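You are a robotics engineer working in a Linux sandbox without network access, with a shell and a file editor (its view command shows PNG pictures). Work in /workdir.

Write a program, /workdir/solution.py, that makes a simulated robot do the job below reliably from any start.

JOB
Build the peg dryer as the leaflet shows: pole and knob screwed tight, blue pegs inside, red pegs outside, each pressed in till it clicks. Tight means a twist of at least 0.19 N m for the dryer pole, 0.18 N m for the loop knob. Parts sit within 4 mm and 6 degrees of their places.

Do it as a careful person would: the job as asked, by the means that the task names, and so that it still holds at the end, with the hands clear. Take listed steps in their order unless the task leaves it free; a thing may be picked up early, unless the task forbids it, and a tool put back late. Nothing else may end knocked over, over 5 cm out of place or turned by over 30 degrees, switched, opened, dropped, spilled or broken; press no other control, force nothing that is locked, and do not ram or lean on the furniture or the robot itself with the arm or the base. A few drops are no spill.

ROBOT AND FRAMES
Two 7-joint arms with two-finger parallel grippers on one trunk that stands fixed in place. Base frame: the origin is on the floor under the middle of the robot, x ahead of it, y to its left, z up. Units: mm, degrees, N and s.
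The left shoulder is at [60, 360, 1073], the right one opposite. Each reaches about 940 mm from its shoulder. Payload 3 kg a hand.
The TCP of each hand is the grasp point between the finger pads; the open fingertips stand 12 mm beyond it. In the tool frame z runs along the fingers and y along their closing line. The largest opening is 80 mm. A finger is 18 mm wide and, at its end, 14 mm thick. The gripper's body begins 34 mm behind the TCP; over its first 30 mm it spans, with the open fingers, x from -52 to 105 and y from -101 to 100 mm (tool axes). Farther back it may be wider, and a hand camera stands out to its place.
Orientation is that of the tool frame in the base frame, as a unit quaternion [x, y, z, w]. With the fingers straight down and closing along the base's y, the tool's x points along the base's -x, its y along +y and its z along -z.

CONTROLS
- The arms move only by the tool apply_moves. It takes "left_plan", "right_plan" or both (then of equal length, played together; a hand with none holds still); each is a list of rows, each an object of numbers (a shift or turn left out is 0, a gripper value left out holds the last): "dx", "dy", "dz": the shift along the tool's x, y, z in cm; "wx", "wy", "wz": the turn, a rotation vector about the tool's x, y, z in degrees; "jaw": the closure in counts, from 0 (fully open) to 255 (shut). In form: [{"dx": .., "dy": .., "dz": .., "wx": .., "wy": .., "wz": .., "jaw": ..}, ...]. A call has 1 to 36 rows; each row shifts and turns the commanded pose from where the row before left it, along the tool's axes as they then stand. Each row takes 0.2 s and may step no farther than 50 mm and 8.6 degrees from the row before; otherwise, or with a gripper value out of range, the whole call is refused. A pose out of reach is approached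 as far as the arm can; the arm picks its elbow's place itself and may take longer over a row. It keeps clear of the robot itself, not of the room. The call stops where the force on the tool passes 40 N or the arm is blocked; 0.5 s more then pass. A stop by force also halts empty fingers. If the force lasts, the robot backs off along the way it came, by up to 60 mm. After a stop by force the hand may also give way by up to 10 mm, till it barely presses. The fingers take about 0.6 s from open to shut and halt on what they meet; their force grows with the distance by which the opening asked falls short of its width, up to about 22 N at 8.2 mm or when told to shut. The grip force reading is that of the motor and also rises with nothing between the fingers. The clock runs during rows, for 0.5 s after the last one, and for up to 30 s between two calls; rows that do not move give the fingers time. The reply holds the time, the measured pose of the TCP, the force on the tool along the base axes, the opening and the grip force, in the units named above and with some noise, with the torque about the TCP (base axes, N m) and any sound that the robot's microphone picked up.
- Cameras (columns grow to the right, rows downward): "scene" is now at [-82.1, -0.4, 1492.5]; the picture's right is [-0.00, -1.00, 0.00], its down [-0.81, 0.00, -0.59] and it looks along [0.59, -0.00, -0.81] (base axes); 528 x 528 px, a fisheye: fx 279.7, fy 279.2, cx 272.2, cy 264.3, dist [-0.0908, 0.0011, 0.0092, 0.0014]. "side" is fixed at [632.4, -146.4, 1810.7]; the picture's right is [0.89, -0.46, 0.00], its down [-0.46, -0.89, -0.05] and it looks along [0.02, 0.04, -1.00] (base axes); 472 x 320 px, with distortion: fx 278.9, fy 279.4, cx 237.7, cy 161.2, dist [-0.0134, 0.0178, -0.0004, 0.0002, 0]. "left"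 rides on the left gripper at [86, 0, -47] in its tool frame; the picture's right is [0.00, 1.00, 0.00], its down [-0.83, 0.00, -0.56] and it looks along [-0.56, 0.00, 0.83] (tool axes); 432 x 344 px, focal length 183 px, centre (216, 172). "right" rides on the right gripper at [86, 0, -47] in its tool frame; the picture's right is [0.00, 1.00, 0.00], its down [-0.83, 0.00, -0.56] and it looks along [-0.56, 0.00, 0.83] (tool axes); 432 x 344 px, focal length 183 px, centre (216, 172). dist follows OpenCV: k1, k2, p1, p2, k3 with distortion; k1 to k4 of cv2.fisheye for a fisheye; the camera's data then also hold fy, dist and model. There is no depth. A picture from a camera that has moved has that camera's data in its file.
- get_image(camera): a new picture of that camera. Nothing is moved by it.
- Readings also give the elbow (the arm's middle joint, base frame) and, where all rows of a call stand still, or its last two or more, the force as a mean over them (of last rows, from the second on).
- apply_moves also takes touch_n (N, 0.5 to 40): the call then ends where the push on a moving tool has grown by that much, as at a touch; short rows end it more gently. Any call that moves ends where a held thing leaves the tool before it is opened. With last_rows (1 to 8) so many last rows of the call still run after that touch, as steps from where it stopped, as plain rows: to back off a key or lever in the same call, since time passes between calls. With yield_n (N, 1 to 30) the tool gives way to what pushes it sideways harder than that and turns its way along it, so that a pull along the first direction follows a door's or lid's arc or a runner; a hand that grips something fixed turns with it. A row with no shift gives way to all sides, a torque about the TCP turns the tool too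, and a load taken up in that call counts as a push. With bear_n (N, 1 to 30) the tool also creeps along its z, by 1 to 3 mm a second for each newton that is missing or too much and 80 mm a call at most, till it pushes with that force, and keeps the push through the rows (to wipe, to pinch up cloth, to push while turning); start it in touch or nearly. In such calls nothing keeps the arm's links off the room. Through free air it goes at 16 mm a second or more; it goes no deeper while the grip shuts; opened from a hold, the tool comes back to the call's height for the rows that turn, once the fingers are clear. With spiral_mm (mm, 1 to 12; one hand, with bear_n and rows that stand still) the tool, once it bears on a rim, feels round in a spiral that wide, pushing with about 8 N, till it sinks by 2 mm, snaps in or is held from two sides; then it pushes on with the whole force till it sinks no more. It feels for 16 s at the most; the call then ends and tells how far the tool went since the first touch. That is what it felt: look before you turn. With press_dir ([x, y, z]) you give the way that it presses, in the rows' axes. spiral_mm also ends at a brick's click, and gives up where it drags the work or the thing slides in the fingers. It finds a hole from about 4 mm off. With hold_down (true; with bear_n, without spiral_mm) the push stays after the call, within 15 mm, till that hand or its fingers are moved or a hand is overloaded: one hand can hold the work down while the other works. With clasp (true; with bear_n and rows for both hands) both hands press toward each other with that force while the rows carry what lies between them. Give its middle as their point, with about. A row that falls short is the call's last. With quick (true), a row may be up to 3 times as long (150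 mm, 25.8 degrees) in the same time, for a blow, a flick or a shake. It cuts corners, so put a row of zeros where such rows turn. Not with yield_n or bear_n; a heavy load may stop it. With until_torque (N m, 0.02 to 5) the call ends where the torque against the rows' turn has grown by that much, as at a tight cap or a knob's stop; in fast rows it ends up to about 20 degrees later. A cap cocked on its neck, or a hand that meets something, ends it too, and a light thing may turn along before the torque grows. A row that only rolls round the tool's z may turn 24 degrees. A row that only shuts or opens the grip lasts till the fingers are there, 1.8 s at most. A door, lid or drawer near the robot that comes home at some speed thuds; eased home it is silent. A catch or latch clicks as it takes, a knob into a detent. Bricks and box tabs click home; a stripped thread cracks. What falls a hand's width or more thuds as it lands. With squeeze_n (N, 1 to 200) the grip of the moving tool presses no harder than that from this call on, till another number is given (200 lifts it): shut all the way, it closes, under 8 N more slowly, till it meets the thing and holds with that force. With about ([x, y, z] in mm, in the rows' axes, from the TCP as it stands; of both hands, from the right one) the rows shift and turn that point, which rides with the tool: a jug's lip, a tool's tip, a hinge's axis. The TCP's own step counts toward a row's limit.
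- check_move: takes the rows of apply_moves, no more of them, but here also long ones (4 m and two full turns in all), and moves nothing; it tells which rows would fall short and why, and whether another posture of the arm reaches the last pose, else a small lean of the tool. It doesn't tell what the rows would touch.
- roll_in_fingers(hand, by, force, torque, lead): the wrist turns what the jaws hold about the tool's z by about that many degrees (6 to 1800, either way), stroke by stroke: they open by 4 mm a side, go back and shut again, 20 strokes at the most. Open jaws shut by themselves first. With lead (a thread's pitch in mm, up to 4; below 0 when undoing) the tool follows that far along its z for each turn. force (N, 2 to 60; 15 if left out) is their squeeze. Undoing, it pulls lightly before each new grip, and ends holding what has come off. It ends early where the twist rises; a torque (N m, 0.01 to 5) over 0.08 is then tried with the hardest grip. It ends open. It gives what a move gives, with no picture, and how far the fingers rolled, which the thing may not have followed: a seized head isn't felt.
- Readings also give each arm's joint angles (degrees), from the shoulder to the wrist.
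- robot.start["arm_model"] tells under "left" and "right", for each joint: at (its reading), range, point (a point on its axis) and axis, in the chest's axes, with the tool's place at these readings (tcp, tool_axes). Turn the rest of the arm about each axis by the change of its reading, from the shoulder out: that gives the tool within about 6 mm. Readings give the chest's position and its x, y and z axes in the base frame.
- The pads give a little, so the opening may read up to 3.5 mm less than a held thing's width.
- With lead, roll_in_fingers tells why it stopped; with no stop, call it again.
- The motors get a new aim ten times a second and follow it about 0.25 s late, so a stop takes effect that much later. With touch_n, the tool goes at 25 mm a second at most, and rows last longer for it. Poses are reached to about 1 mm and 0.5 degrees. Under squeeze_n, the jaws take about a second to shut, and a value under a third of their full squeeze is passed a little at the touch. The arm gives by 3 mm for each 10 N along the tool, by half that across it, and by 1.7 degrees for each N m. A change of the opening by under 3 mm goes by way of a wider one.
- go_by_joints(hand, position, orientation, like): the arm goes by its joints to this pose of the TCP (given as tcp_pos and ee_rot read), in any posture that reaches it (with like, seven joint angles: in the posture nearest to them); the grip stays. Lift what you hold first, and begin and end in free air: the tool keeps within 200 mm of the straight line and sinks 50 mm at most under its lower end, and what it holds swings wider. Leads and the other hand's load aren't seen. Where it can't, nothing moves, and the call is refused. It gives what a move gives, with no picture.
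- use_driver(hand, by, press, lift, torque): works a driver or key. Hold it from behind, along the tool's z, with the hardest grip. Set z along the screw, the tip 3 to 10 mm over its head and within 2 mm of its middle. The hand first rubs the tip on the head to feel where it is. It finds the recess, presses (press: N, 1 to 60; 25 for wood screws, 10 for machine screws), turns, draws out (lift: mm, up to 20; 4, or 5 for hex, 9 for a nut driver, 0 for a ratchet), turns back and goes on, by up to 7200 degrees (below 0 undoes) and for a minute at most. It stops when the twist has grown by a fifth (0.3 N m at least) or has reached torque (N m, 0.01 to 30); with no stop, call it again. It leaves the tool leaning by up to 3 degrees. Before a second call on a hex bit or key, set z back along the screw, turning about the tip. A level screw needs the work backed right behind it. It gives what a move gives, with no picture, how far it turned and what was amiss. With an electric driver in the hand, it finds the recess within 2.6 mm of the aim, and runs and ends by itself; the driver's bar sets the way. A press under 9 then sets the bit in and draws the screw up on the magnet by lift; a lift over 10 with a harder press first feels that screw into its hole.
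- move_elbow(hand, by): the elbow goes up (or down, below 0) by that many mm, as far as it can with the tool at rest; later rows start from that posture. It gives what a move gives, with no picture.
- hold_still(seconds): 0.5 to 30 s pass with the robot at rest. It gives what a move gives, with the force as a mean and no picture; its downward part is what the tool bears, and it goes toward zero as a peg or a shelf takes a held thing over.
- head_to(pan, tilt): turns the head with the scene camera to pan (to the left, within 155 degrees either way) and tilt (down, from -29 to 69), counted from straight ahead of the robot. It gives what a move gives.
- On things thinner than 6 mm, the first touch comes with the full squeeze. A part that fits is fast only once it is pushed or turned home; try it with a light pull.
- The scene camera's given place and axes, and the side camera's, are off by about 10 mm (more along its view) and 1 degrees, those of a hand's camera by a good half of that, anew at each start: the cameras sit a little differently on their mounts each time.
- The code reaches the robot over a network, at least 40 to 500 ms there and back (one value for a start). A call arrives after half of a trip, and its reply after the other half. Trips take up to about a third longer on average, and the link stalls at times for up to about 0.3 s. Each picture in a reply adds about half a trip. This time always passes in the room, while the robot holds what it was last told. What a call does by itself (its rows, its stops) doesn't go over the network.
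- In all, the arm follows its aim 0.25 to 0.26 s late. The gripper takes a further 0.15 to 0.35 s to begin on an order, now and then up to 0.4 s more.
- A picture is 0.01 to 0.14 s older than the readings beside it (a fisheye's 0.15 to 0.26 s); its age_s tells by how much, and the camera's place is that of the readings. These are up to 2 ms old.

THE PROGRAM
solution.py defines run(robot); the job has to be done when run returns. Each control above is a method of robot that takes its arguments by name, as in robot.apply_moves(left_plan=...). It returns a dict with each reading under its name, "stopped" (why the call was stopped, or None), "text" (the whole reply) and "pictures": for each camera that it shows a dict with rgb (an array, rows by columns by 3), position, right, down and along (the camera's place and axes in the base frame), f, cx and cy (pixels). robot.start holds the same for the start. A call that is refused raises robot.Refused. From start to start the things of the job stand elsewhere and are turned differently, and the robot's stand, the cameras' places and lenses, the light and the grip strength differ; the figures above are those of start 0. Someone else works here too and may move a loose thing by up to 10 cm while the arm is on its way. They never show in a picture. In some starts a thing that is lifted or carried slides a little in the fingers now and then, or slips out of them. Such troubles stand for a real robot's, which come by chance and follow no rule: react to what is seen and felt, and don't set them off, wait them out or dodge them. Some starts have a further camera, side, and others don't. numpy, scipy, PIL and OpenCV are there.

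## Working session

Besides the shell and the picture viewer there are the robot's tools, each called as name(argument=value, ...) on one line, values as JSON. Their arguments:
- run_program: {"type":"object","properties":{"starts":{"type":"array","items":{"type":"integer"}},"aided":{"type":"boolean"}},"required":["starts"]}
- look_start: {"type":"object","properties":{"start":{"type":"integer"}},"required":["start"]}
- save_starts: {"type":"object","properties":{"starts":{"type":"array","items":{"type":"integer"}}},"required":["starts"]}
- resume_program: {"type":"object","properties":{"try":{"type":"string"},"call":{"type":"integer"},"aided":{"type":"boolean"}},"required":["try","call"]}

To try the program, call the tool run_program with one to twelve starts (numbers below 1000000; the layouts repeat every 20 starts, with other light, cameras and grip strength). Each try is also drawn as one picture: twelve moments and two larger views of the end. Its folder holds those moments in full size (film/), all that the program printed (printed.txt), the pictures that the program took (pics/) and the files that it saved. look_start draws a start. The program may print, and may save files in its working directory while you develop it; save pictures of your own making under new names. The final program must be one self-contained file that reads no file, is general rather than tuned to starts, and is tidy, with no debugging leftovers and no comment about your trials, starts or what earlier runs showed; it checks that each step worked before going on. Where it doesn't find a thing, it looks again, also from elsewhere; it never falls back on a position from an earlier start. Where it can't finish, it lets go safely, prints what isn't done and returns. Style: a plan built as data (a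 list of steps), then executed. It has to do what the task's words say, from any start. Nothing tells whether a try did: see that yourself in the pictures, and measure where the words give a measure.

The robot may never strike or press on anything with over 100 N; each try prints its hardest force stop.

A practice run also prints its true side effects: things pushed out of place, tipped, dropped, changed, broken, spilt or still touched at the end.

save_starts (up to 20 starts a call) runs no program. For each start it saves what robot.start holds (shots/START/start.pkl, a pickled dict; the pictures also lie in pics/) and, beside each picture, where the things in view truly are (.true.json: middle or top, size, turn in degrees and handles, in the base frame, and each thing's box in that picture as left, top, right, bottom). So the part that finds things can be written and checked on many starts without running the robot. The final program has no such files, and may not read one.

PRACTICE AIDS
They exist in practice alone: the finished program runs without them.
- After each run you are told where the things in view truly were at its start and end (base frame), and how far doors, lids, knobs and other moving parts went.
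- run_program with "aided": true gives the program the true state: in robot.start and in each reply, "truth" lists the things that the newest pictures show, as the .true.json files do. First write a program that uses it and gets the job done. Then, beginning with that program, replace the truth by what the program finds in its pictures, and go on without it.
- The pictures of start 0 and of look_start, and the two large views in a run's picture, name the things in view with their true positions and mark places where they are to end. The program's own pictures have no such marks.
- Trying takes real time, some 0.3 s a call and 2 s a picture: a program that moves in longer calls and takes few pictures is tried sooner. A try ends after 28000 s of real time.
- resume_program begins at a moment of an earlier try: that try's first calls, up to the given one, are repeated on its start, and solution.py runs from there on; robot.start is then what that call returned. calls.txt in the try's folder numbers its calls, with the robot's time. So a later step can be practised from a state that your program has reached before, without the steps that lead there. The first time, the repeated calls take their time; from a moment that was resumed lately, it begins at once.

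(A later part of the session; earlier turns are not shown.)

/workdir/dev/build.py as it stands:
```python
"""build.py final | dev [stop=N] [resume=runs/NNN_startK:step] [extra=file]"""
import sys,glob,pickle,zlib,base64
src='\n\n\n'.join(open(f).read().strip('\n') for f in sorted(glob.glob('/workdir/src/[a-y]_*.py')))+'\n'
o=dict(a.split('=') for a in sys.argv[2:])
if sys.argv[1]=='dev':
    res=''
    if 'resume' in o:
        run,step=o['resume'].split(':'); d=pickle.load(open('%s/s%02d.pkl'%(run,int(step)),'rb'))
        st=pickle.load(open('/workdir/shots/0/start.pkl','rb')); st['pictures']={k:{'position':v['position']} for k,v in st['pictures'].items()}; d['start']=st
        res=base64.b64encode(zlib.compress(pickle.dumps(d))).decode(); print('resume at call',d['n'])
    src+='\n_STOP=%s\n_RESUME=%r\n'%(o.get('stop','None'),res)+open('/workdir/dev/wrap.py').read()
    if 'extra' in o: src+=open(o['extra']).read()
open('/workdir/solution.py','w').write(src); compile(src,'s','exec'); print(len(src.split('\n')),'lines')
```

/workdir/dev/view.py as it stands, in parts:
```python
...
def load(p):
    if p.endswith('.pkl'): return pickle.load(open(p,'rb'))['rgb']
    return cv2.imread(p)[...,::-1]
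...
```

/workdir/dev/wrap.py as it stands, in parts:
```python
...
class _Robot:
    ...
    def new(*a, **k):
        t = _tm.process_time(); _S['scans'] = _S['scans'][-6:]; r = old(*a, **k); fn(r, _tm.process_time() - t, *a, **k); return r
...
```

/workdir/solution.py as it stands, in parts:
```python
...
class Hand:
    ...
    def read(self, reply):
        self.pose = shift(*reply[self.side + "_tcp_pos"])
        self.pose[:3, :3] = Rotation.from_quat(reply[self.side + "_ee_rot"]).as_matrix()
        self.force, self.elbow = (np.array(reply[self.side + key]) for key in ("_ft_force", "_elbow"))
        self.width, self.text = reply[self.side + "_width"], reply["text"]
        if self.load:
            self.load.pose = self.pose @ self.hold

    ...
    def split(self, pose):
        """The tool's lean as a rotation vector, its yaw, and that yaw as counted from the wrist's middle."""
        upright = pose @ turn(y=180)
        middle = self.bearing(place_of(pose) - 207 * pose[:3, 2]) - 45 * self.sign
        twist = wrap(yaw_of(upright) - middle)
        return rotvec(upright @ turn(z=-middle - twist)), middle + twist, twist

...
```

run_program(starts=[110,111,112,113,114,115,116,117,118,119])

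```text
start 110: the program ran to its end; ended at 913 s after 367 calls; force stops 0; side effects: none; picture: runs/030_start110/film.png
truly, at the start (base frame, mm): weighted foot middle [755.0, -25.0, 767.0], turned -89.0 degrees; drip dish middle [817.0, -249.0, 758.0], turned -89.0 degrees; square hub middle [623.0, 139.0, 760.0], turned -89.0 degrees; lock disc middle [622.0, 234.0, 753.0], turned -89.0 degrees; dryer arm middle [709.0, 255.0, 766.0], turned -89.0 degrees; dryer arm middle [761.0, 255.0, 766.0], turned -89.0 degrees; dryer arm middle [813.0, 256.0, 766.0], turned -89.0 degrees; dryer arm middle [865.0, 256.0, 766.0], turned -89.0 degrees; dryer pole middle [828.0, -399.0, 855.0], turned -89.0 degrees; loop knob middle [622.0, 324.0, 770.0], turned -89.0 degrees; fork peg middle [620.0, -359.0, 790.0], turned -89.0 degrees; fork peg middle [665.0, -358.0, 790.0], turned -89.0 degrees; fork peg middle [619.0, -269.0, 790.0], turned -89.0 degrees; fork peg middle [664.0, -223.0, 790.0], turned -89.0 degrees; fork peg middle [620.0, -314.0, 790.0], turned -89.0 degrees; fork peg middle [665.0, -313.0, 790.0], turned -89.0 degrees
truly, at the end (base frame, mm): weighted foot middle [662.0, -30.0, 767.0], turned -117.0 degrees; drip dish middle [661.0, -30.0, 772.0], turned -118.0 degrees; square hub middle [662.0, -31.0, 922.0], turned -118.0 degrees; lock disc middle [662.0, -30.0, 949.0], turned -96.0 degrees; dryer arm middle [726.0, -66.0, 931.0], turned -29.0 degrees; dryer arm middle [598.0, 3.0, 931.0], turned 152.0 degrees; dryer arm middle [696.0, 34.0, 931.0], turned 62.0 degrees; dryer arm middle [628.0, -96.0, 931.0], turned -118.0 degrees; dryer pole middle [662.0, -30.0, 870.0], turned -82.0 degrees; loop knob middle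 [662.0, -30.0, 975.0], turned 67.0 degrees; fork peg middle [628.0, -96.0, 924.0], turned -86.0 degrees; fork peg middle [606.0, -136.0, 924.0], turned -87.0 degrees; fork peg middle [598.0, 3.0, 924.0], turned -101.0 degrees; fork peg middle [767.0, -88.0, 924.0], turned -73.0 degrees; fork peg middle [696.0, 34.0, 924.0], turned -132.0 degrees; fork peg middle [718.0, 75.0, 924.0], turned -116.0 degrees
done: move the hands aside
done: find the parts on the left
done: find the parts on the right
done: look for parts that are still missing
done: stand the foot within reach
done: lay the dish on the foot
done: start the pole on its thread
done: screw the pole down
done: tighten the pole
done: measure the pole
done: put the hub on
done: put arm 1 in
done: put arm 2 in
done: put arm 3 in
done: put arm 4 in
done: lay the disc on
done: start the knob on its thread
done: screw the knob down
done: tighten the knob
done: measure the arms
done: press in the blue peg on arm 1
done: press in the blue peg on arm 2
done: press in the blue peg on arm 3
done: press in the blue peg on arm 4
done: press in the red peg on arm 1
done: press in the red peg on arm 2
done: press in the red peg on arm 3
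done: press in the red peg on arm 4
done: take the hands away

start 111: the program ran to its end; ended at 951 s after 348 calls; force stops 0; side effects: none; picture: runs/030_start111/film.png
truly, at the start (base frame, mm): weighted foot middle [764.0, -22.0, 767.0], turned -90.0 degrees; drip dish middle [824.0, -247.0, 758.0], turned -90.0 degrees; square hub middle [634.0, 143.0, 760.0], turned -90.0 degrees; lock disc middle [635.0, 238.0, 753.0], turned -90.0 degrees; dryer arm middle [722.0, 258.0, 766.0], turned -90.0 degrees; dryer arm middle [774.0, 258.0, 766.0], turned -90.0 degrees; dryer arm middle [826.0, 258.0, 766.0], turned -90.0 degrees; dryer arm middle [878.0, 258.0, 766.0], turned -90.0 degrees; dryer pole middle [834.0, -397.0, 855.0], turned -90.0 degrees; loop knob middle [635.0, 328.0, 770.0], turned -90.0 degrees; fork peg middle [626.0, -355.0, 790.0], turned -90.0 degrees; fork peg middle [671.0, -355.0, 790.0], turned -90.0 degrees; fork peg middle [627.0, -265.0, 790.0], turned -90.0 degrees; fork peg middle [672.0, -220.0, 790.0], turned -90.0 degrees; fork peg middle [626.0, -310.0, 790.0], turned -90.0 degrees; fork peg middle [671.0, -310.0, 790.0], turned -90.0 degrees
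truly, at the end (base frame, mm): weighted foot middle [662.0, -27.0, 767.0], turned -94.0 degrees; drip dish middle [662.0, -26.0, 772.0], turned -91.0 degrees; square hub middle [662.0, -27.0, 922.0], turned -118.0 degrees; lock disc middle [662.0, -27.0, 949.0], turned -96.0 degrees; dryer arm middle [727.0, -62.0, 931.0], turned -28.0 degrees; dryer arm middle [597.0, 7.0, 930.0], turned 152.0 degrees; dryer arm middle [696.0, 37.0, 930.0], turned 63.0 degrees; dryer arm middle [628.0, -92.0, 930.0], turned -119.0 degrees; dryer pole middle [662.0, -27.0, 870.0], turned -63.0 degrees; loop knob middle [662.0, -27.0, 975.0], turned 53.0 degrees; fork peg middle [628.0, -92.0, 924.0], turned -104.0 degrees; fork peg middle [606.0, -132.0, 924.0], turned -89.0 degrees; fork peg middle [597.0, 7.0, 924.0], turned -103.0 degrees; fork peg middle [767.0, -84.0, 924.0], turned -74.0 degrees; fork peg middle [696.0, 37.0, 924.0], turned -133.0 degrees; fork peg middle [717.0, 78.0, 924.0], turned -44.0 degrees
done: move the hands aside
done: find the parts on the left
done: find the parts on the right
done: look for parts that are still missing
done: stand the foot within reach
done: lay the dish on the foot
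done: start the pole on its thread
done: screw the pole down
done: tighten the pole
done: measure the pole
done: put the hub on
done: put arm 1 in
done: put arm 2 in
done: put arm 3 in
done: put arm 4 in
done: lay the disc on
done: start the knob on its thread
done: screw the knob down
done: tighten the knob
done: measure the arms
done: press in the blue peg on arm 1
done: press in the blue peg on arm 2
done: press in the blue peg on arm 3
done: press in the blue peg on arm 4
done: press in the red peg on arm 1
done: press in the red peg on arm 2
done: press in the red peg on arm 3
done: press in the red peg on arm 4
done: take the hands away

start 112: the program ran to its end; ended at 902 s after 367 calls; force stops 0; side effects: none; picture: runs/030_start112/film.png
truly, at the start (base frame, mm): weighted foot middle [756.0, -34.0, 767.0], turned -90.0 degrees; drip dish middle [817.0, -258.0, 758.0], turned -90.0 degrees; square hub middle [625.0, 131.0, 760.0], turned -90.0 degrees; lock disc middle [625.0, 226.0, 753.0], turned -90.0 degrees; dryer arm middle [712.0, 246.0, 766.0], turned -90.0 degrees; dryer arm middle [764.0, 246.0, 766.0], turned -90.0 degrees; dryer arm middle [816.0, 247.0, 766.0], turned -90.0 degrees; dryer arm middle [868.0, 247.0, 766.0], turned -90.0 degrees; dryer pole middle [828.0, -408.0, 855.0], turned -90.0 degrees; loop knob middle [625.0, 316.0, 770.0], turned -90.0 degrees; fork peg middle [620.0, -367.0, 790.0], turned -90.0 degrees; fork peg middle [665.0, -366.0, 790.0], turned -90.0 degrees; fork peg middle [619.0, -277.0, 790.0], turned -90.0 degrees; fork peg middle [664.0, -231.0, 790.0], turned -90.0 degrees; fork peg middle [620.0, -322.0, 790.0], turned -90.0 degrees; fork peg middle [665.0, -321.0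, 790.0], turned -90.0 degrees
truly, at the end (base frame, mm): weighted foot middle [660.0, -31.0, 767.0], turned -91.0 degrees; drip dish middle [660.0, -32.0, 772.0], turned -91.0 degrees; square hub middle [660.0, -32.0, 922.0], turned -117.0 degrees; lock disc middle [660.0, -31.0, 949.0], turned -96.0 degrees; dryer arm middle [725.0, -66.0, 931.0], turned -27.0 degrees; dryer arm middle [595.0, 2.0, 930.0], turned 152.0 degrees; dryer arm middle [694.0, 33.0, 931.0], turned 63.0 degrees; dryer arm middle [627.0, -97.0, 931.0], turned -117.0 degrees; dryer pole middle [660.0, -31.0, 870.0], turned -41.0 degrees; loop knob middle [660.0, -31.0, 975.0], turned 6.0 degrees; fork peg middle [627.0, -97.0, 924.0], turned -117.0 degrees; fork peg middle [606.0, -137.0, 924.0], turned -87.0 degrees; fork peg middle [595.0, 2.0, 924.0], turned -118.0 degrees; fork peg middle [766.0, -87.0, 924.0], turned -87.0 degrees; fork peg middle [694.0, 33.0, 924.0], turned -117.0 degrees; fork peg middle [715.0, 74.0, 924.0], turned -117.0 degrees
done: move the hands aside
done: find the parts on the left
done: find the parts on the right
done: look for parts that are still missing
done: stand the foot within reach
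done: lay the dish on the foot
done: start the pole on its thread
done: screw the pole down
done: tighten the pole
done: measure the pole
done: put the hub on
done: put arm 1 in
done: put arm 2 in
put arm 3 in: the part slipped out of the fingers
done: put arm 3 in
done: put arm 4 in
done: lay the disc on
done: start the knob on its thread
done: screw the knob down
done: tighten the knob
done: measure the arms
done: press in the blue peg on arm 1
done: press in the blue peg on arm 2
done: press in the blue peg on arm 3
done: press in the blue peg on arm 4
done: press in the red peg on arm 1
done: press in the red peg on arm 2
done: press in the red peg on arm 3
done: press in the red peg on arm 4
done: take the hands away

start 113: the program ran to its end; ended at 848 s after 343 calls; force stops 0; side effects: none; picture: runs/030_start113/film.png
truly, at the start (base frame, mm): weighted foot middle [755.0, -24.0, 767.0], turned -91.0 degrees; drip dish middle [813.0, -249.0, 758.0], turned -91.0 degrees; square hub middle [627.0, 143.0, 760.0], turned -91.0 degrees; lock disc middle [628.0, 238.0, 753.0], turned -91.0 degrees; dryer arm middle [716.0, 257.0, 766.0], turned -91.0 degrees; dryer arm middle [768.0, 256.0, 766.0], turned -91.0 degrees; dryer arm middle [820.0, 256.0, 766.0], turned -91.0 degrees; dryer arm middle [872.0, 255.0, 766.0], turned -91.0 degrees; dryer pole middle [821.0, -399.0, 855.0], turned -91.0 degrees; loop knob middle [629.0, 328.0, 770.0], turned -91.0 degrees; fork peg middle [614.0, -354.0, 790.0], turned -91.0 degrees; fork peg middle [659.0, -355.0, 790.0], turned -91.0 degrees; fork peg middle [615.0, -264.0, 790.0], turned -91.0 degrees; fork peg middle [660.0, -220.0, 790.0], turned -91.0 degrees; fork peg middle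 [614.0, -309.0, 790.0], turned -91.0 degrees; fork peg middle [659.0, -310.0, 790.0], turned -91.0 degrees
truly, at the end (base frame, mm): weighted foot middle [660.0, -34.0, 767.0], turned -99.0 degrees; drip dish middle [659.0, -33.0, 772.0], turned -99.0 degrees; square hub middle [660.0, -33.0, 922.0], turned -117.0 degrees; lock disc middle [661.0, -33.0, 949.0], turned -101.0 degrees; dryer arm middle [726.0, -67.0, 930.0], turned -27.0 degrees; dryer arm middle [596.0, 1.0, 931.0], turned 152.0 degrees; dryer arm middle [695.0, 31.0, 930.0], turned 61.0 degrees; dryer arm middle [626.0, -98.0, 931.0], turned -118.0 degrees; dryer pole middle [660.0, -34.0, 870.0], turned -68.0 degrees; loop knob middle [660.0, -33.0, 975.0], turned 20.0 degrees; fork peg middle [626.0, -98.0, 924.0], turned -119.0 degrees; fork peg middle [605.0, -139.0, 924.0], turned -99.0 degrees; fork peg middle [596.0, 1.0, 924.0], turned -104.0 degrees; fork peg middle [766.0, -88.0, 924.0], turned -86.0 degrees; fork peg middle [695.0, 31.0, 924.0], turned -119.0 degrees; fork peg middle [718.0, 71.0, 924.0], turned -120.0 degrees
done: move the hands aside
done: find the parts on the left
done: find the parts on the right
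done: look for parts that are still missing
done: stand the foot within reach
done: lay the dish on the foot
done: start the pole on its thread
done: screw the pole down
done: tighten the pole
done: measure the pole
done: put the hub on
done: put arm 1 in
done: put arm 2 in
done: put arm 3 in
put arm 4 in: the arm is no longer where it was
done: put arm 4 in
done: lay the disc on
done: start the knob on its thread
done: screw the knob down
done: tighten the knob
done: measure the arms
done: press in the blue peg on arm 1
done: press in the blue peg on arm 2
done: press in the blue peg on arm 3
done: press in the blue peg on arm 4
done: press in the red peg on arm 1
done: press in the red peg on arm 2
done: press in the red peg on arm 3
done: press in the red peg on arm 4
done: take the hands away

start 114: the program ran to its end; ended at 615 s after 231 calls; force stops 0; side effects: none; picture: runs/030_start114/film.png
truly, at the start (base frame, mm): weighted foot middle [766.0, -34.0, 767.0], turned -89.0 degrees; drip dish middle [830.0, -258.0, 758.0], turned -89.0 degrees; square hub middle [634.0, 129.0, 760.0], turned -89.0 degrees; lock disc middle [632.0, 224.0, 753.0], turned -89.0 degrees; dryer arm middle [719.0, 245.0, 766.0], turned -89.0 degrees; dryer arm middle [771.0, 246.0, 766.0], turned -89.0 degrees; dryer arm middle [823.0, 247.0, 766.0], turned -89.0 degrees; dryer arm middle [875.0, 248.0, 766.0], turned -89.0 degrees; dryer pole middle [843.0, -408.0, 855.0], turned -89.0 degrees; loop knob middle [631.0, 314.0, 770.0], turned -89.0 degrees; fork peg middle [634.0, -369.0, 790.0], turned -89.0 degrees; fork peg middle [679.0, -368.0, 790.0], turned -89.0 degrees; fork peg middle [633.0, -279.0, 790.0], turned -89.0 degrees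; fork peg middle [677.0, -233.0, 790.0], turned -89.0 degrees; fork peg middle [634.0, -324.0, 790.0], turned -89.0 degrees; fork peg middle [679.0, -323.0, 790.0], turned -89.0 degrees
truly, at the end (base frame, mm): weighted foot middle [656.0, -33.0, 767.0], turned -96.0 degrees; drip dish middle [656.0, -32.0, 772.0], turned -95.0 degrees; square hub middle [657.0, -33.0, 922.0], turned -118.0 degrees; lock disc middle [656.0, -33.0, 950.0], turned -89.0 degrees; dryer arm middle [722.0, -66.0, 928.0], turned -28.0 degrees; dryer arm middle [592.0, 1.0, 928.0], turned 152.0 degrees; dryer arm middle [691.0, 32.0, 928.0], turned 62.0 degrees; dryer arm middle [623.0, -97.0, 928.0], turned -118.0 degrees; dryer pole middle [656.0, -33.0, 870.0], turned -31.0 degrees; loop knob middle [631.0, 314.0, 770.0], turned -89.0 degrees; fork peg middle [635.0, -369.0, 790.0], turned -89.0 degrees; fork peg middle [679.0, -368.0, 790.0], turned -89.0 degrees; fork peg middle [633.0, -279.0, 790.0], turned -89.0 degrees; fork peg middle [677.0, -233.0, 790.0], turned -89.0 degrees; fork peg middle [634.0, -324.0, 790.0], turned -89.0 degrees; fork peg middle [679.0, -323.0, 790.0], turned -89.0 degrees
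done: move the hands aside
done: find the parts on the left
done: find the parts on the right
done: look for parts that are still missing
done: stand the foot within reach
done: lay the dish on the foot
done: start the pole on its thread
done: screw the pole down
done: tighten the pole
done: measure the pole
done: put the hub on
done: put arm 1 in
done: put arm 2 in
done: put arm 3 in
done: put arm 4 in
done: lay the disc on
start the knob on its thread: the knob is no longer where it was
start the knob on its thread: a pose was out of reach
start the knob on its thread: a pose was out of reach
start the knob on its thread: a pose was out of reach
start the knob on its thread: a pose was out of reach
start the knob on its thread: a pose was out of reach
start the knob on its thread: a pose was out of reach
start the knob on its thread: a pose was out of reach
start the knob on its thread: a pose was out of reach
start the knob on its thread: a pose was out of reach
Not done: start the knob on its thread; screw the knob down; tighten the knob; measure the arms; press in the blue peg on arm 1; press in the blue peg on arm 2; press in the blue peg on arm 3; press in the blue peg on arm 4; press in the red peg on arm 1; press in the red peg on arm 2; press in the red peg on arm 3; press in the red peg on arm 4; take the hands away

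start 115: the program ran to its end; ended at 887 s after 347 calls; force stops 0; side effects: none; picture: runs/030_start115/film.png
truly, at the start (base frame, mm): weighted foot middle [753.0, -31.0, 767.0], turned -89.0 degrees; drip dish middle [817.0, -254.0, 758.0], turned -89.0 degrees; square hub middle [620.0, 132.0, 760.0], turned -89.0 degrees; lock disc middle [618.0, 227.0, 753.0], turned -89.0 degrees; dryer arm middle [705.0, 249.0, 766.0], turned -89.0 degrees; dryer arm middle [757.0, 250.0, 766.0], turned -89.0 degrees; dryer arm middle [809.0, 251.0, 766.0], turned -89.0 degrees; dryer arm middle [860.0, 252.0, 766.0], turned -89.0 degrees; dryer pole middle [830.0, -404.0, 855.0], turned -89.0 degrees; loop knob middle [616.0, 317.0, 770.0], turned -89.0 degrees; fork peg middle [622.0, -366.0, 790.0], turned -89.0 degrees; fork peg middle [667.0, -365.0, 790.0], turned -89.0 degrees; fork peg middle [620.0, -276.0, 790.0], turned -89.0 degrees; fork peg middle [664.0, -230.0, 790.0], turned -89.0 degrees; fork peg middle [621.0, -321.0, 790.0], turned -89.0 degrees; fork peg middle [666.0, -320.0, 790.0], turned -89.0 degrees
truly, at the end (base frame, mm): weighted foot middle [663.0, -36.0, 767.0], turned -104.0 degrees; drip dish middle [663.0, -35.0, 772.0], turned -102.0 degrees; square hub middle [663.0, -36.0, 922.0], turned -121.0 degrees; lock disc middle [663.0, -36.0, 949.0], turned -96.0 degrees; dryer arm middle [726.0, -74.0, 931.0], turned -31.0 degrees; dryer arm middle [600.0, 1.0, 931.0], turned 149.0 degrees; dryer arm middle [701.0, 26.0, 931.0], turned 59.0 degrees; dryer arm middle [626.0, -100.0, 931.0], turned -120.0 degrees; dryer pole middle [663.0, -36.0, 870.0], turned -68.0 degrees; loop knob middle [663.0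, -36.0, 975.0], turned 6.0 degrees; fork peg middle [626.0, -100.0, 924.0], turned -119.0 degrees; fork peg middle [603.0, -140.0, 924.0], turned -89.0 degrees; fork peg middle [600.0, 1.0, 924.0], turned -109.0 degrees; fork peg middle [766.0, -97.0, 924.0], turned -89.0 degrees; fork peg middle [701.0, 26.0, 924.0], turned -120.0 degrees; fork peg middle [725.0, 65.0, 924.0], turned -90.0 degrees
done: move the hands aside
done: find the parts on the left
done: find the parts on the right
done: look for parts that are still missing
done: stand the foot within reach
done: lay the dish on the foot
done: start the pole on its thread
done: screw the pole down
done: tighten the pole
done: measure the pole
done: put the hub on
done: put arm 1 in
done: put arm 2 in
done: put arm 3 in
done: put arm 4 in
done: lay the disc on
done: start the knob on its thread
done: screw the knob down
done: tighten the knob
done: measure the arms
done: press in the blue peg on arm 1
done: press in the blue peg on arm 2
done: press in the blue peg on arm 3
done: press in the blue peg on arm 4
done: press in the red peg on arm 1
done: press in the red peg on arm 2
done: press in the red peg on arm 3
done: press in the red peg on arm 4
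done: take the hands away

start 116: the program ran to its end; ended at 814 s after 349 calls; force stops 0; side effects: none; picture: runs/030_start116/film.png
truly, at the start (base frame, mm): weighted foot middle [761.0, -37.0, 767.0], turned -90.0 degrees; drip dish middle [823.0, -262.0, 758.0], turned -90.0 degrees; square hub middle [630.0, 127.0, 760.0], turned -90.0 degrees; lock disc middle [629.0, 222.0, 753.0], turned -90.0 degrees; dryer arm middle [716.0, 242.0, 766.0], turned -90.0 degrees; dryer arm middle [768.0, 243.0, 766.0], turned -90.0 degrees; dryer arm middle [820.0, 243.0, 766.0], turned -90.0 degrees; dryer arm middle [872.0, 243.0, 766.0], turned -90.0 degrees; dryer pole middle [834.0, -412.0, 855.0], turned -90.0 degrees; loop knob middle [628.0, 311.0, 770.0], turned -90.0 degrees; fork peg middle [626.0, -371.0, 790.0], turned -90.0 degrees; fork peg middle [671.0, -371.0, 790.0], turned -90.0 degrees; fork peg middle [625.0, -281.0, 790.0], turned -90.0 degrees; fork peg middle [670.0, -236.0, 790.0], turned -90.0 degrees; fork peg middle [626.0, -326.0, 790.0], turned -90.0 degrees; fork peg middle [671.0, -326.0, 790.0], turned -90.0 degrees
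truly, at the end (base frame, mm): weighted foot middle [659.0, -31.0, 767.0], turned -90.0 degrees; drip dish middle [659.0, -32.0, 772.0], turned -88.0 degrees; square hub middle [660.0, -31.0, 922.0], turned -121.0 degrees; lock disc middle [659.0, -31.0, 949.0], turned -96.0 degrees; dryer arm middle [723.0, -68.0, 931.0], turned -31.0 degrees; dryer arm middle [598.0, 7.0, 930.0], turned 149.0 degrees; dryer arm middle [697.0, 32.0, 931.0], turned 59.0 degrees; dryer arm middle [622.0, -94.0, 930.0], turned -121.0 degrees; dryer pole middle [659.0, -31.0, 870.0], turned -25.0 degrees; loop knob middle [659.0, -31.0, 975.0], turned 51.0 degrees; fork peg middle [622.0, -94.0, 924.0], turned -75.0 degrees; fork peg middle [599.0, -134.0, 924.0], turned -75.0 degrees; fork peg middle [598.0, 7.0, 924.0], turned -91.0 degrees; fork peg middle [763.0, -92.0, 924.0], turned -90.0 degrees; fork peg middle [697.0, 32.0, 924.0], turned -135.0 degrees; fork peg middle [721.0, 71.0, 924.0], turned -46.0 degrees
done: move the hands aside
done: find the parts on the left
done: find the parts on the right
done: look for parts that are still missing
done: stand the foot within reach
done: lay the dish on the foot
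done: start the pole on its thread
done: screw the pole down
done: tighten the pole
done: measure the pole
done: put the hub on
done: put arm 1 in
done: put arm 2 in
done: put arm 3 in
done: put arm 4 in
done: lay the disc on
done: start the knob on its thread
done: screw the knob down
done: tighten the knob
done: measure the arms
done: press in the blue peg on arm 1
done: press in the blue peg on arm 2
done: press in the blue peg on arm 3
done: press in the blue peg on arm 4
done: press in the red peg on arm 1
done: press in the red peg on arm 2
done: press in the red peg on arm 3
done: press in the red peg on arm 4
done: take the hands away

start 117: the program ran to its end; ended at 788 s after 354 calls; force stops 0; side effects: none; picture: runs/030_start117/film.png
truly, at the start (base frame, mm): weighted foot middle [756.0, -28.0, 767.0], turned -91.0 degrees; drip dish middle [812.0, -255.0, 758.0], turned -91.0 degrees; square hub middle [630.0, 139.0, 760.0], turned -91.0 degrees; lock disc middle [632.0, 234.0, 753.0], turned -91.0 degrees; dryer arm middle [719.0, 252.0, 766.0], turned -91.0 degrees; dryer arm middle [771.0, 251.0, 766.0], turned -91.0 degrees; dryer arm middle [823.0, 250.0, 766.0], turned -91.0 degrees; dryer arm middle [875.0, 249.0, 766.0], turned -91.0 degrees; dryer pole middle [819.0, -405.0, 855.0], turned -91.0 degrees; loop knob middle [634.0, 324.0, 770.0], turned -91.0 degrees; fork peg middle [612.0, -358.0, 790.0], turned -91.0 degrees; fork peg middle [657.0, -359.0, 790.0], turned -91.0 degrees; fork peg middle [614.0, -268.0, 790.0], turned -91.0 degrees; fork peg middle [660.0, -224.0, 790.0], turned -91.0 degrees; fork peg middle [613.0, -313.0, 790.0], turned -91.0 degrees; fork peg middle [658.0, -314.0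, 790.0], turned -91.0 degrees
truly, at the end (base frame, mm): weighted foot middle [659.0, -32.0, 767.0], turned -95.0 degrees; drip dish middle [658.0, -33.0, 772.0], turned -95.0 degrees; square hub middle [659.0, -32.0, 922.0], turned -117.0 degrees; lock disc middle [659.0, -32.0, 949.0], turned -98.0 degrees; dryer arm middle [724.0, -65.0, 931.0], turned -27.0 degrees; dryer arm middle [594.0, 2.0, 931.0], turned 153.0 degrees; dryer arm middle [692.0, 34.0, 931.0], turned 63.0 degrees; dryer arm middle [626.0, -98.0, 931.0], turned -117.0 degrees; dryer pole middle [659.0, -32.0, 870.0], turned -59.0 degrees; loop knob middle [659.0, -32.0, 975.0], turned 51.0 degrees; fork peg middle [626.0, -98.0, 924.0], turned -119.0 degrees; fork peg middle [606.0, -139.0, 924.0], turned -88.0 degrees; fork peg middle [594.0, 2.0, 924.0], turned -118.0 degrees; fork peg middle [765.0, -86.0, 924.0], turned -88.0 degrees; fork peg middle [692.0, 34.0, 924.0], turned -118.0 degrees; fork peg middle [712.0, 75.0, 924.0], turned -118.0 degrees
done: move the hands aside
done: find the parts on the left
done: find the parts on the right
done: look for parts that are still missing
stand the foot within reach: the part slipped out of the fingers
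done: stand the foot within reach
done: lay the dish on the foot
done: start the pole on its thread
done: screw the pole down
done: tighten the pole
done: measure the pole
done: put the hub on
done: put arm 1 in
done: put arm 2 in
done: put arm 3 in
done: put arm 4 in
done: lay the disc on
done: start the knob on its thread
done: screw the knob down
done: tighten the knob
done: measure the arms
done: press in the blue peg on arm 1
done: press in the blue peg on arm 2
done: press in the blue peg on arm 3
done: press in the blue peg on arm 4
done: press in the red peg on arm 1
done: press in the red peg on arm 2
done: press in the red peg on arm 3
done: press in the red peg on arm 4
done: take the hands away

start 118: the program ran to its end; ended at 836 s after 359 calls; force stops 0; side effects: none; picture: runs/030_start118/film.png
truly, at the start (base frame, mm): weighted foot middle [758.0, -20.0, 767.0], turned -89.0 degrees; drip dish middle [821.0, -244.0, 758.0], turned -89.0 degrees; square hub middle [625.0, 143.0, 760.0], turned -89.0 degrees; lock disc middle [624.0, 238.0, 753.0], turned -89.0 degrees; dryer arm middle [711.0, 259.0, 766.0], turned -89.0 degrees; dryer arm middle [763.0, 260.0, 766.0], turned -89.0 degrees; dryer arm middle [815.0, 261.0, 766.0], turned -89.0 degrees; dryer arm middle [867.0, 262.0, 766.0], turned -89.0 degrees; dryer pole middle [834.0, -394.0, 855.0], turned -89.0 degrees; loop knob middle [622.0, 328.0, 770.0], turned -89.0 degrees; fork peg middle [625.0, -355.0, 790.0], turned -89.0 degrees; fork peg middle [670.0, -354.0, 790.0], turned -89.0 degrees; fork peg middle [624.0, -265.0, 790.0], turned -89.0 degrees; fork peg middle [668.0, -219.0, 790.0], turned -89.0 degrees; fork peg middle [625.0, -310.0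, 790.0], turned -89.0 degrees; fork peg middle [670.0, -309.0, 790.0], turned -89.0 degrees
truly, at the end (base frame, mm): weighted foot middle [660.0, -29.0, 767.0], turned -91.0 degrees; drip dish middle [660.0, -30.0, 772.0], turned -89.0 degrees; square hub middle [660.0, -29.0, 922.0], turned -117.0 degrees; lock disc middle [660.0, -29.0, 949.0], turned -96.0 degrees; dryer arm middle [725.0, -63.0, 931.0], turned -28.0 degrees; dryer arm middle [595.0, 5.0, 931.0], turned 153.0 degrees; dryer arm middle [694.0, 36.0, 931.0], turned 62.0 degrees; dryer arm middle [626.0, -94.0, 930.0], turned -117.0 degrees; dryer pole middle [660.0, -29.0, 870.0], turned -55.0 degrees; loop knob middle [660.0, -29.0, 975.0], turned 5.0 degrees; fork peg middle [626.0, -94.0, 924.0], turned -118.0 degrees; fork peg middle [604.0, -135.0, 924.0], turned -87.0 degrees; fork peg middle [595.0, 5.0, 924.0], turned -102.0 degrees; fork peg middle [765.0, -84.0, 924.0], turned -87.0 degrees; fork peg middle [694.0, 36.0, 924.0], turned -116.0 degrees; fork peg middle [715.0, 77.0, 924.0], turned -117.0 degrees
done: move the hands aside
done: find the parts on the left
done: find the parts on the right
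done: look for parts that are still missing
done: stand the foot within reach
done: lay the dish on the foot
done: start the pole on its thread
done: screw the pole down
done: tighten the pole
done: measure the pole
put the hub on: the hub is no longer where it was
done: put the hub on
done: put arm 1 in
done: put arm 2 in
done: put arm 3 in
done: put arm 4 in
done: lay the disc on
done: start the knob on its thread
done: screw the knob down
done: tighten the knob
done: measure the arms
done: press in the blue peg on arm 1
done: press in the blue peg on arm 2
done: press in the blue peg on arm 3
done: press in the blue peg on arm 4
done: press in the red peg on arm 1
done: press in the red peg on arm 2
done: press in the red peg on arm 3
done: press in the red peg on arm 4
done: take the hands away

start 119: the program ran to its end; ended at 886 s after 371 calls; force stops 0; side effects: none; picture: runs/030_start119/film.png
truly, at the start (base frame, mm): weighted foot middle [759.0, -36.0, 767.0], turned -89.0 degrees; drip dish middle [823.0, -260.0, 758.0], turned -89.0 degrees; square hub middle [626.0, 127.0, 760.0], turned -89.0 degrees; lock disc middle [624.0, 221.0, 753.0], turned -89.0 degrees; dryer arm middle [710.0, 243.0, 766.0], turned -89.0 degrees; dryer arm middle [762.0, 244.0, 766.0], turned -89.0 degrees; dryer arm middle [814.0, 245.0, 766.0], turned -89.0 degrees; dryer arm middle [866.0, 246.0, 766.0], turned -89.0 degrees; dryer pole middle [836.0, -409.0, 855.0], turned -89.0 degrees; loop knob middle [622.0, 311.0, 770.0], turned -89.0 degrees; fork peg middle [628.0, -371.0, 790.0], turned -89.0 degrees; fork peg middle [673.0, -370.0, 790.0], turned -89.0 degrees; fork peg middle [626.0, -281.0, 790.0], turned -89.0 degrees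; fork peg middle [670.0, -235.0, 790.0], turned -89.0 degrees; fork peg middle [627.0, -326.0, 790.0], turned -89.0 degrees; fork peg middle [672.0, -325.0, 790.0], turned -89.0 degrees
truly, at the end (base frame, mm): weighted foot middle [660.0, -32.0, 767.0], turned -88.0 degrees; drip dish middle [661.0, -32.0, 772.0], turned -107.0 degrees; square hub middle [661.0, -32.0, 922.0], turned -119.0 degrees; lock disc middle [661.0, -33.0, 949.0], turned -96.0 degrees; dryer arm middle [726.0, -67.0, 931.0], turned -29.0 degrees; dryer arm middle [597.0, 3.0, 931.0], turned 152.0 degrees; dryer arm middle [697.0, 32.0, 931.0], turned 61.0 degrees; dryer arm middle [627.0, -96.0, 931.0], turned -118.0 degrees; dryer pole middle [660.0, -32.0, 870.0], turned -37.0 degrees; loop knob middle [660.0, -32.0, 975.0], turned 69.0 degrees; fork peg middle [627.0, -96.0, 924.0], turned -117.0 degrees; fork peg middle [605.0, -137.0, 924.0], turned -87.0 degrees; fork peg middle [597.0, 3.0, 924.0], turned -102.0 degrees; fork peg middle [766.0, -89.0, 924.0], turned -87.0 degrees; fork peg middle [697.0, 32.0, 924.0], turned -133.0 degrees; fork peg middle [719.0, 72.0, 924.0], turned -30.0 degrees
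done: move the hands aside
done: find the parts on the left
done: find the parts on the right
done: look for parts that are still missing
done: stand the foot within reach
lay the dish on the foot: the dish is no longer where it was
done: lay the dish on the foot
done: start the pole on its thread
done: screw the pole down
done: tighten the pole
done: measure the pole
done: put the hub on
done: put arm 1 in
done: put arm 2 in
done: put arm 3 in
done: put arm 4 in
done: lay the disc on
done: start the knob on its thread
done: screw the knob down
done: tighten the knob
done: measure the arms
done: press in the blue peg on arm 1
done: press in the blue peg on arm 2
done: press in the blue peg on arm 3
done: press in the blue peg on arm 4
done: press in the red peg on arm 1
done: press in the red peg on arm 2
done: press in the red peg on arm 3
done: press in the red peg on arm 4
done: take the hands away
```

```bash
cd /workdir && cp -r src src_v8 && cp solution.py dev/final_v8.py && tail -45 runs/030_start114/calls.txt | awk '{printf "%s:%s:%s  ", $1,$2,$4} END {print ""}' && python3 - <<'E'
import glob,json
from PIL import Image
run='runs/030_start114'
calls=[l.split() for l in open(run+'/calls.txt')]
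gets=[int(c[0]) for c in calls if c[-1]=='get_image']
pics=[p for p in sorted(glob.glob(run+'/pics/*.png')) if not p.split('/')[-1].startswith('000')]
m=dict(zip(gets,pics))
ns=gets[-6:]
for n in ns: print(n,m[n],open(m[n].replace('.png','.json')).read())
o=Image.new('RGB',(432*3,344*2))
for i,n in enumerate(ns): o.paste(Image.open(m[n]),(432*(i%3),344*(i//3)))
o.save('/tmp/o.png')
E
```

```text
187:450.8:apply_moves  188:453.3:apply_moves  189:453.5:get_image  190:458.7:apply_moves  191:458.9:get_image  192:462.1:apply_moves  193:465.4:apply_moves  194:465.6:get_image  195:469.5:apply_moves  196:469.8:get_image  197:473.9:apply_moves  198:474.1:get_image  199:483.6:apply_moves  200:483.9:get_image  201:487.1:apply_moves  202:487.3:get_image  203:490.7:apply_moves  204:490.9:get_image  205:494.7:apply_moves  206:495.0:get_image  207:516.7:apply_moves  208:516.9:get_image  209:519.0:apply_moves  210:519.3:get_image  211:551.9:apply_moves  212:552.2:get_image  213:555.2:apply_moves  214:555.5:get_image  215:558.8:apply_moves  216:559.0:get_image  217:562.8:apply_moves  218:563.0:get_image  219:588.8:apply_moves  220:589.0:get_image  221:599.4:apply_moves  222:601.0:apply_moves  223:602.5:apply_moves  224:603.7:apply_moves  225:604.9:apply_moves  226:606.0:apply_moves  227:607.1:apply_moves  228:608.3:apply_moves  229:609.5:apply_moves  230:610.6:apply_moves  231:614.4:apply_moves  
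210 runs/030_start114/pics/250_left.png {"position": [448.5, 340.8, 1064.5], "right": [-0.0008, 1.0, 0.0016], "down": [0.7378, -0.0006, 0.6749], "along": [0.6749, 0.0018, -0.7378], "f": 182.9, "cx": 216.0, "cy": 172.0, "age_s": 0.111}
212 runs/030_start114/pics/253_left.png {"position": [456.1, -10.7, 1086.9], "right": [-0.5028, 0.8644, 0.0011], "down": [0.7161, 0.4157, 0.5606], "along": [0.4842, 0.2827, -0.8281], "f": 182.9, "cx": 216.0, "cy": 172.0, "age_s": 0.112}
214 runs/030_start114/pics/255_left.png {"position": [449.3, 89.2, 1077.6], "right": [0.5701, 0.8216, -0.0017], "down": [0.6371, -0.4407, 0.6324], "along": [0.5188, -0.3616, -0.7746], "f": 182.9, "cx": 216.0, "cy": 172.0, "age_s": 0.11}
216 runs/030_start114/pics/257_left.png {"position": [553.4, 151.8, 1057.0], "right": [0.9854, -0.1698, -0.0016], "down": [-0.1091, -0.6405, 0.7601], "along": [-0.1301, -0.7489, -0.6498], "f": 182.9, "cx": 216.0, "cy": 172.0, "age_s": 0.105}
218 runs/030_start114/pics/259_left.png {"position": [622.9, 33.6, 1085.4], "right": [0.0039, -1.0, 0.0036], "down": [-0.8281, -0.0011, 0.5605], "along": [-0.5605, -0.0052, -0.8281], "f": 182.9, "cx": 216.0, "cy": 172.0, "age_s": 0.102}
220 runs/030_start114/pics/262_left.png {"position": [502.8, -262.0, 994.4], "right": [-0.3617, 0.9323, -0.0], "down": [0.7684, 0.2981, 0.5663], "along": [0.528, 0.2048, -0.8242], "f": 182.9, "cx": 216.0, "cy": 172.0, "age_s": 0.087}
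```

View /tmp/o.png

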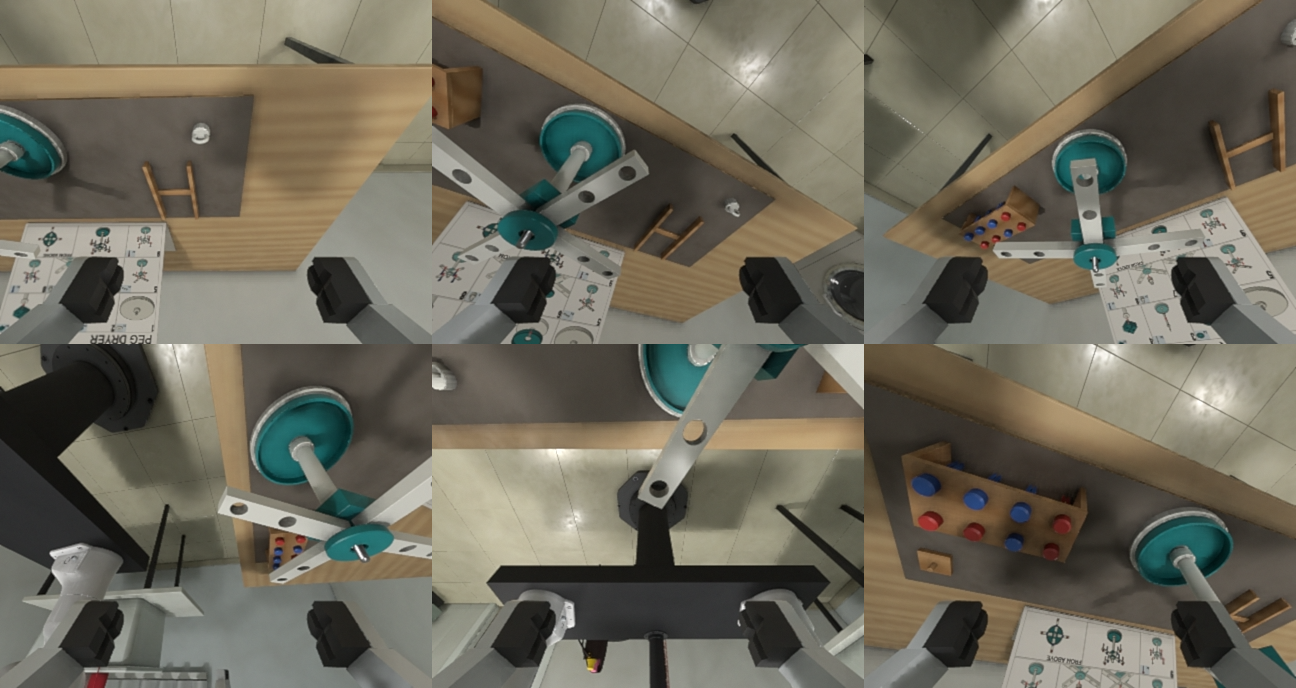

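View /workdir/runs/030_start114/film.png

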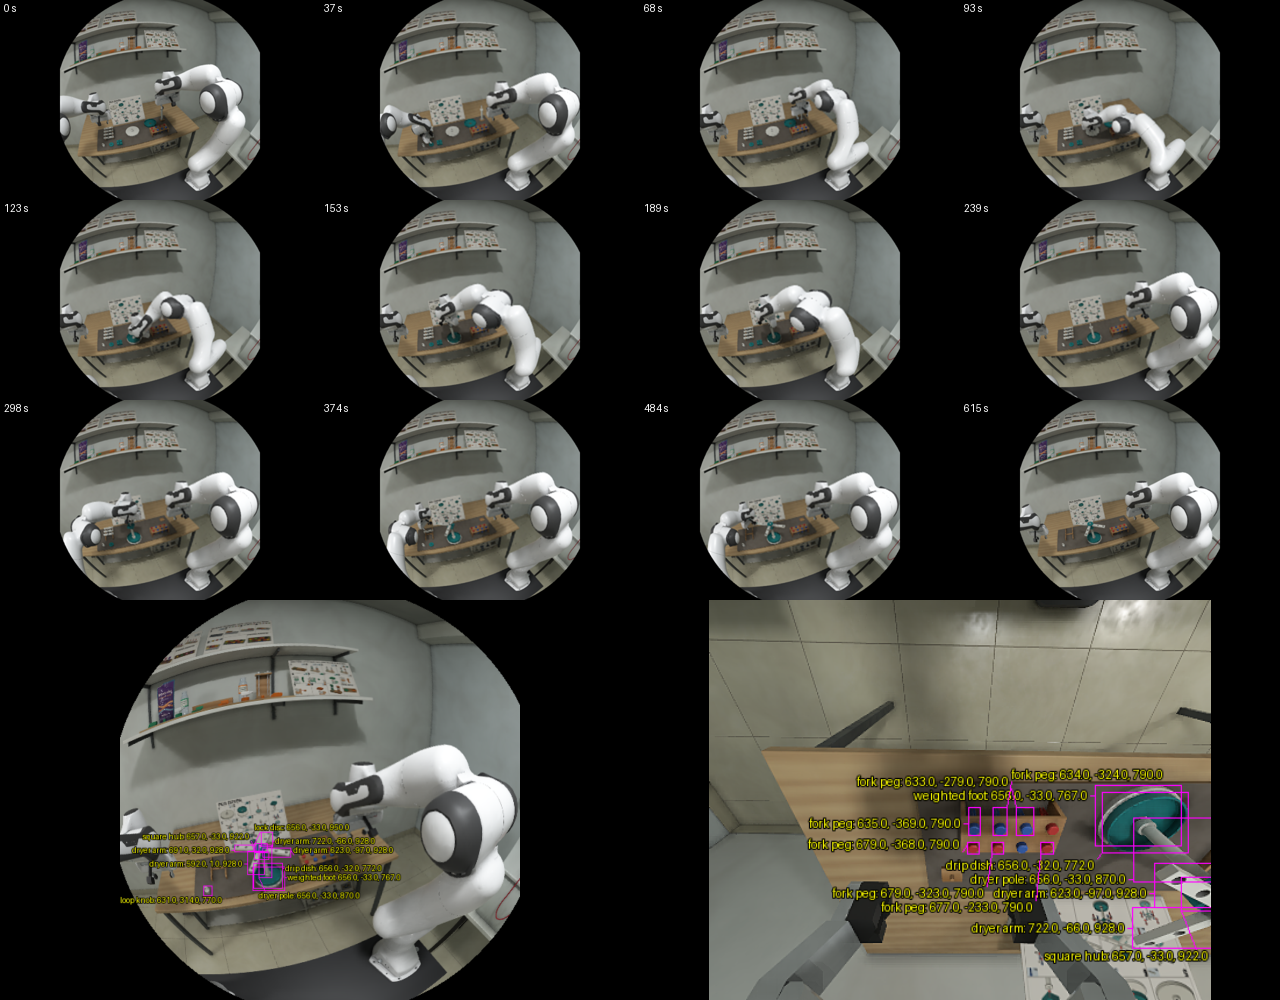

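```bash
cd /workdir && python3 - <<'E'
import glob,json
from PIL import Image
run='runs/030_start114'
calls=[l.split() for l in open(run+'/calls.txt')]
gets=[int(c[0]) for c in calls if c[-1]=='get_image']
pics=[p for p in sorted(glob.glob(run+'/pics/*.png')) if not p.split('/')[-1].startswith('000')]
m=dict(zip(gets,pics))
ns=[191,194,196,198,200,202,204,206,208]
for n in ns: print(n,m[n],json.load(open(m[n].replace('.png','.json')))['position'])
o=Image.new('RGB',(432*3,344*3))
for i,n in enumerate(ns): o.paste(Image.open(m[n]),(432*(i%3),344*(i//3)))
o.save('/tmp/o.png')
E
python3 dev/build.py dev stop=17
```

```text
191 runs/030_start114/pics/229_left.png [744.8, 230.9, 869.4]
194 runs/030_start114/pics/232_left.png [550.3, -51.8, 1074.7]
196 runs/030_start114/pics/234_left.png [629.9, 98.2, 1054.6]
198 runs/030_start114/pics/236_left.png [763.1, -27.7, 1074.4]
200 runs/030_start114/pics/239_left.png [772.0, 132.0, 893.0]
202 runs/030_start114/pics/241_left.png [727.6, 223.1, 883.5]
204 runs/030_start114/pics/243_left.png [798.3, 321.3, 863.6]
206 runs/030_start114/pics/245_left.png [908.8, 239.6, 891.4]
208 runs/030_start114/pics/248_left.png [449.0, 171.4, 1063.3]
2128 lines
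```

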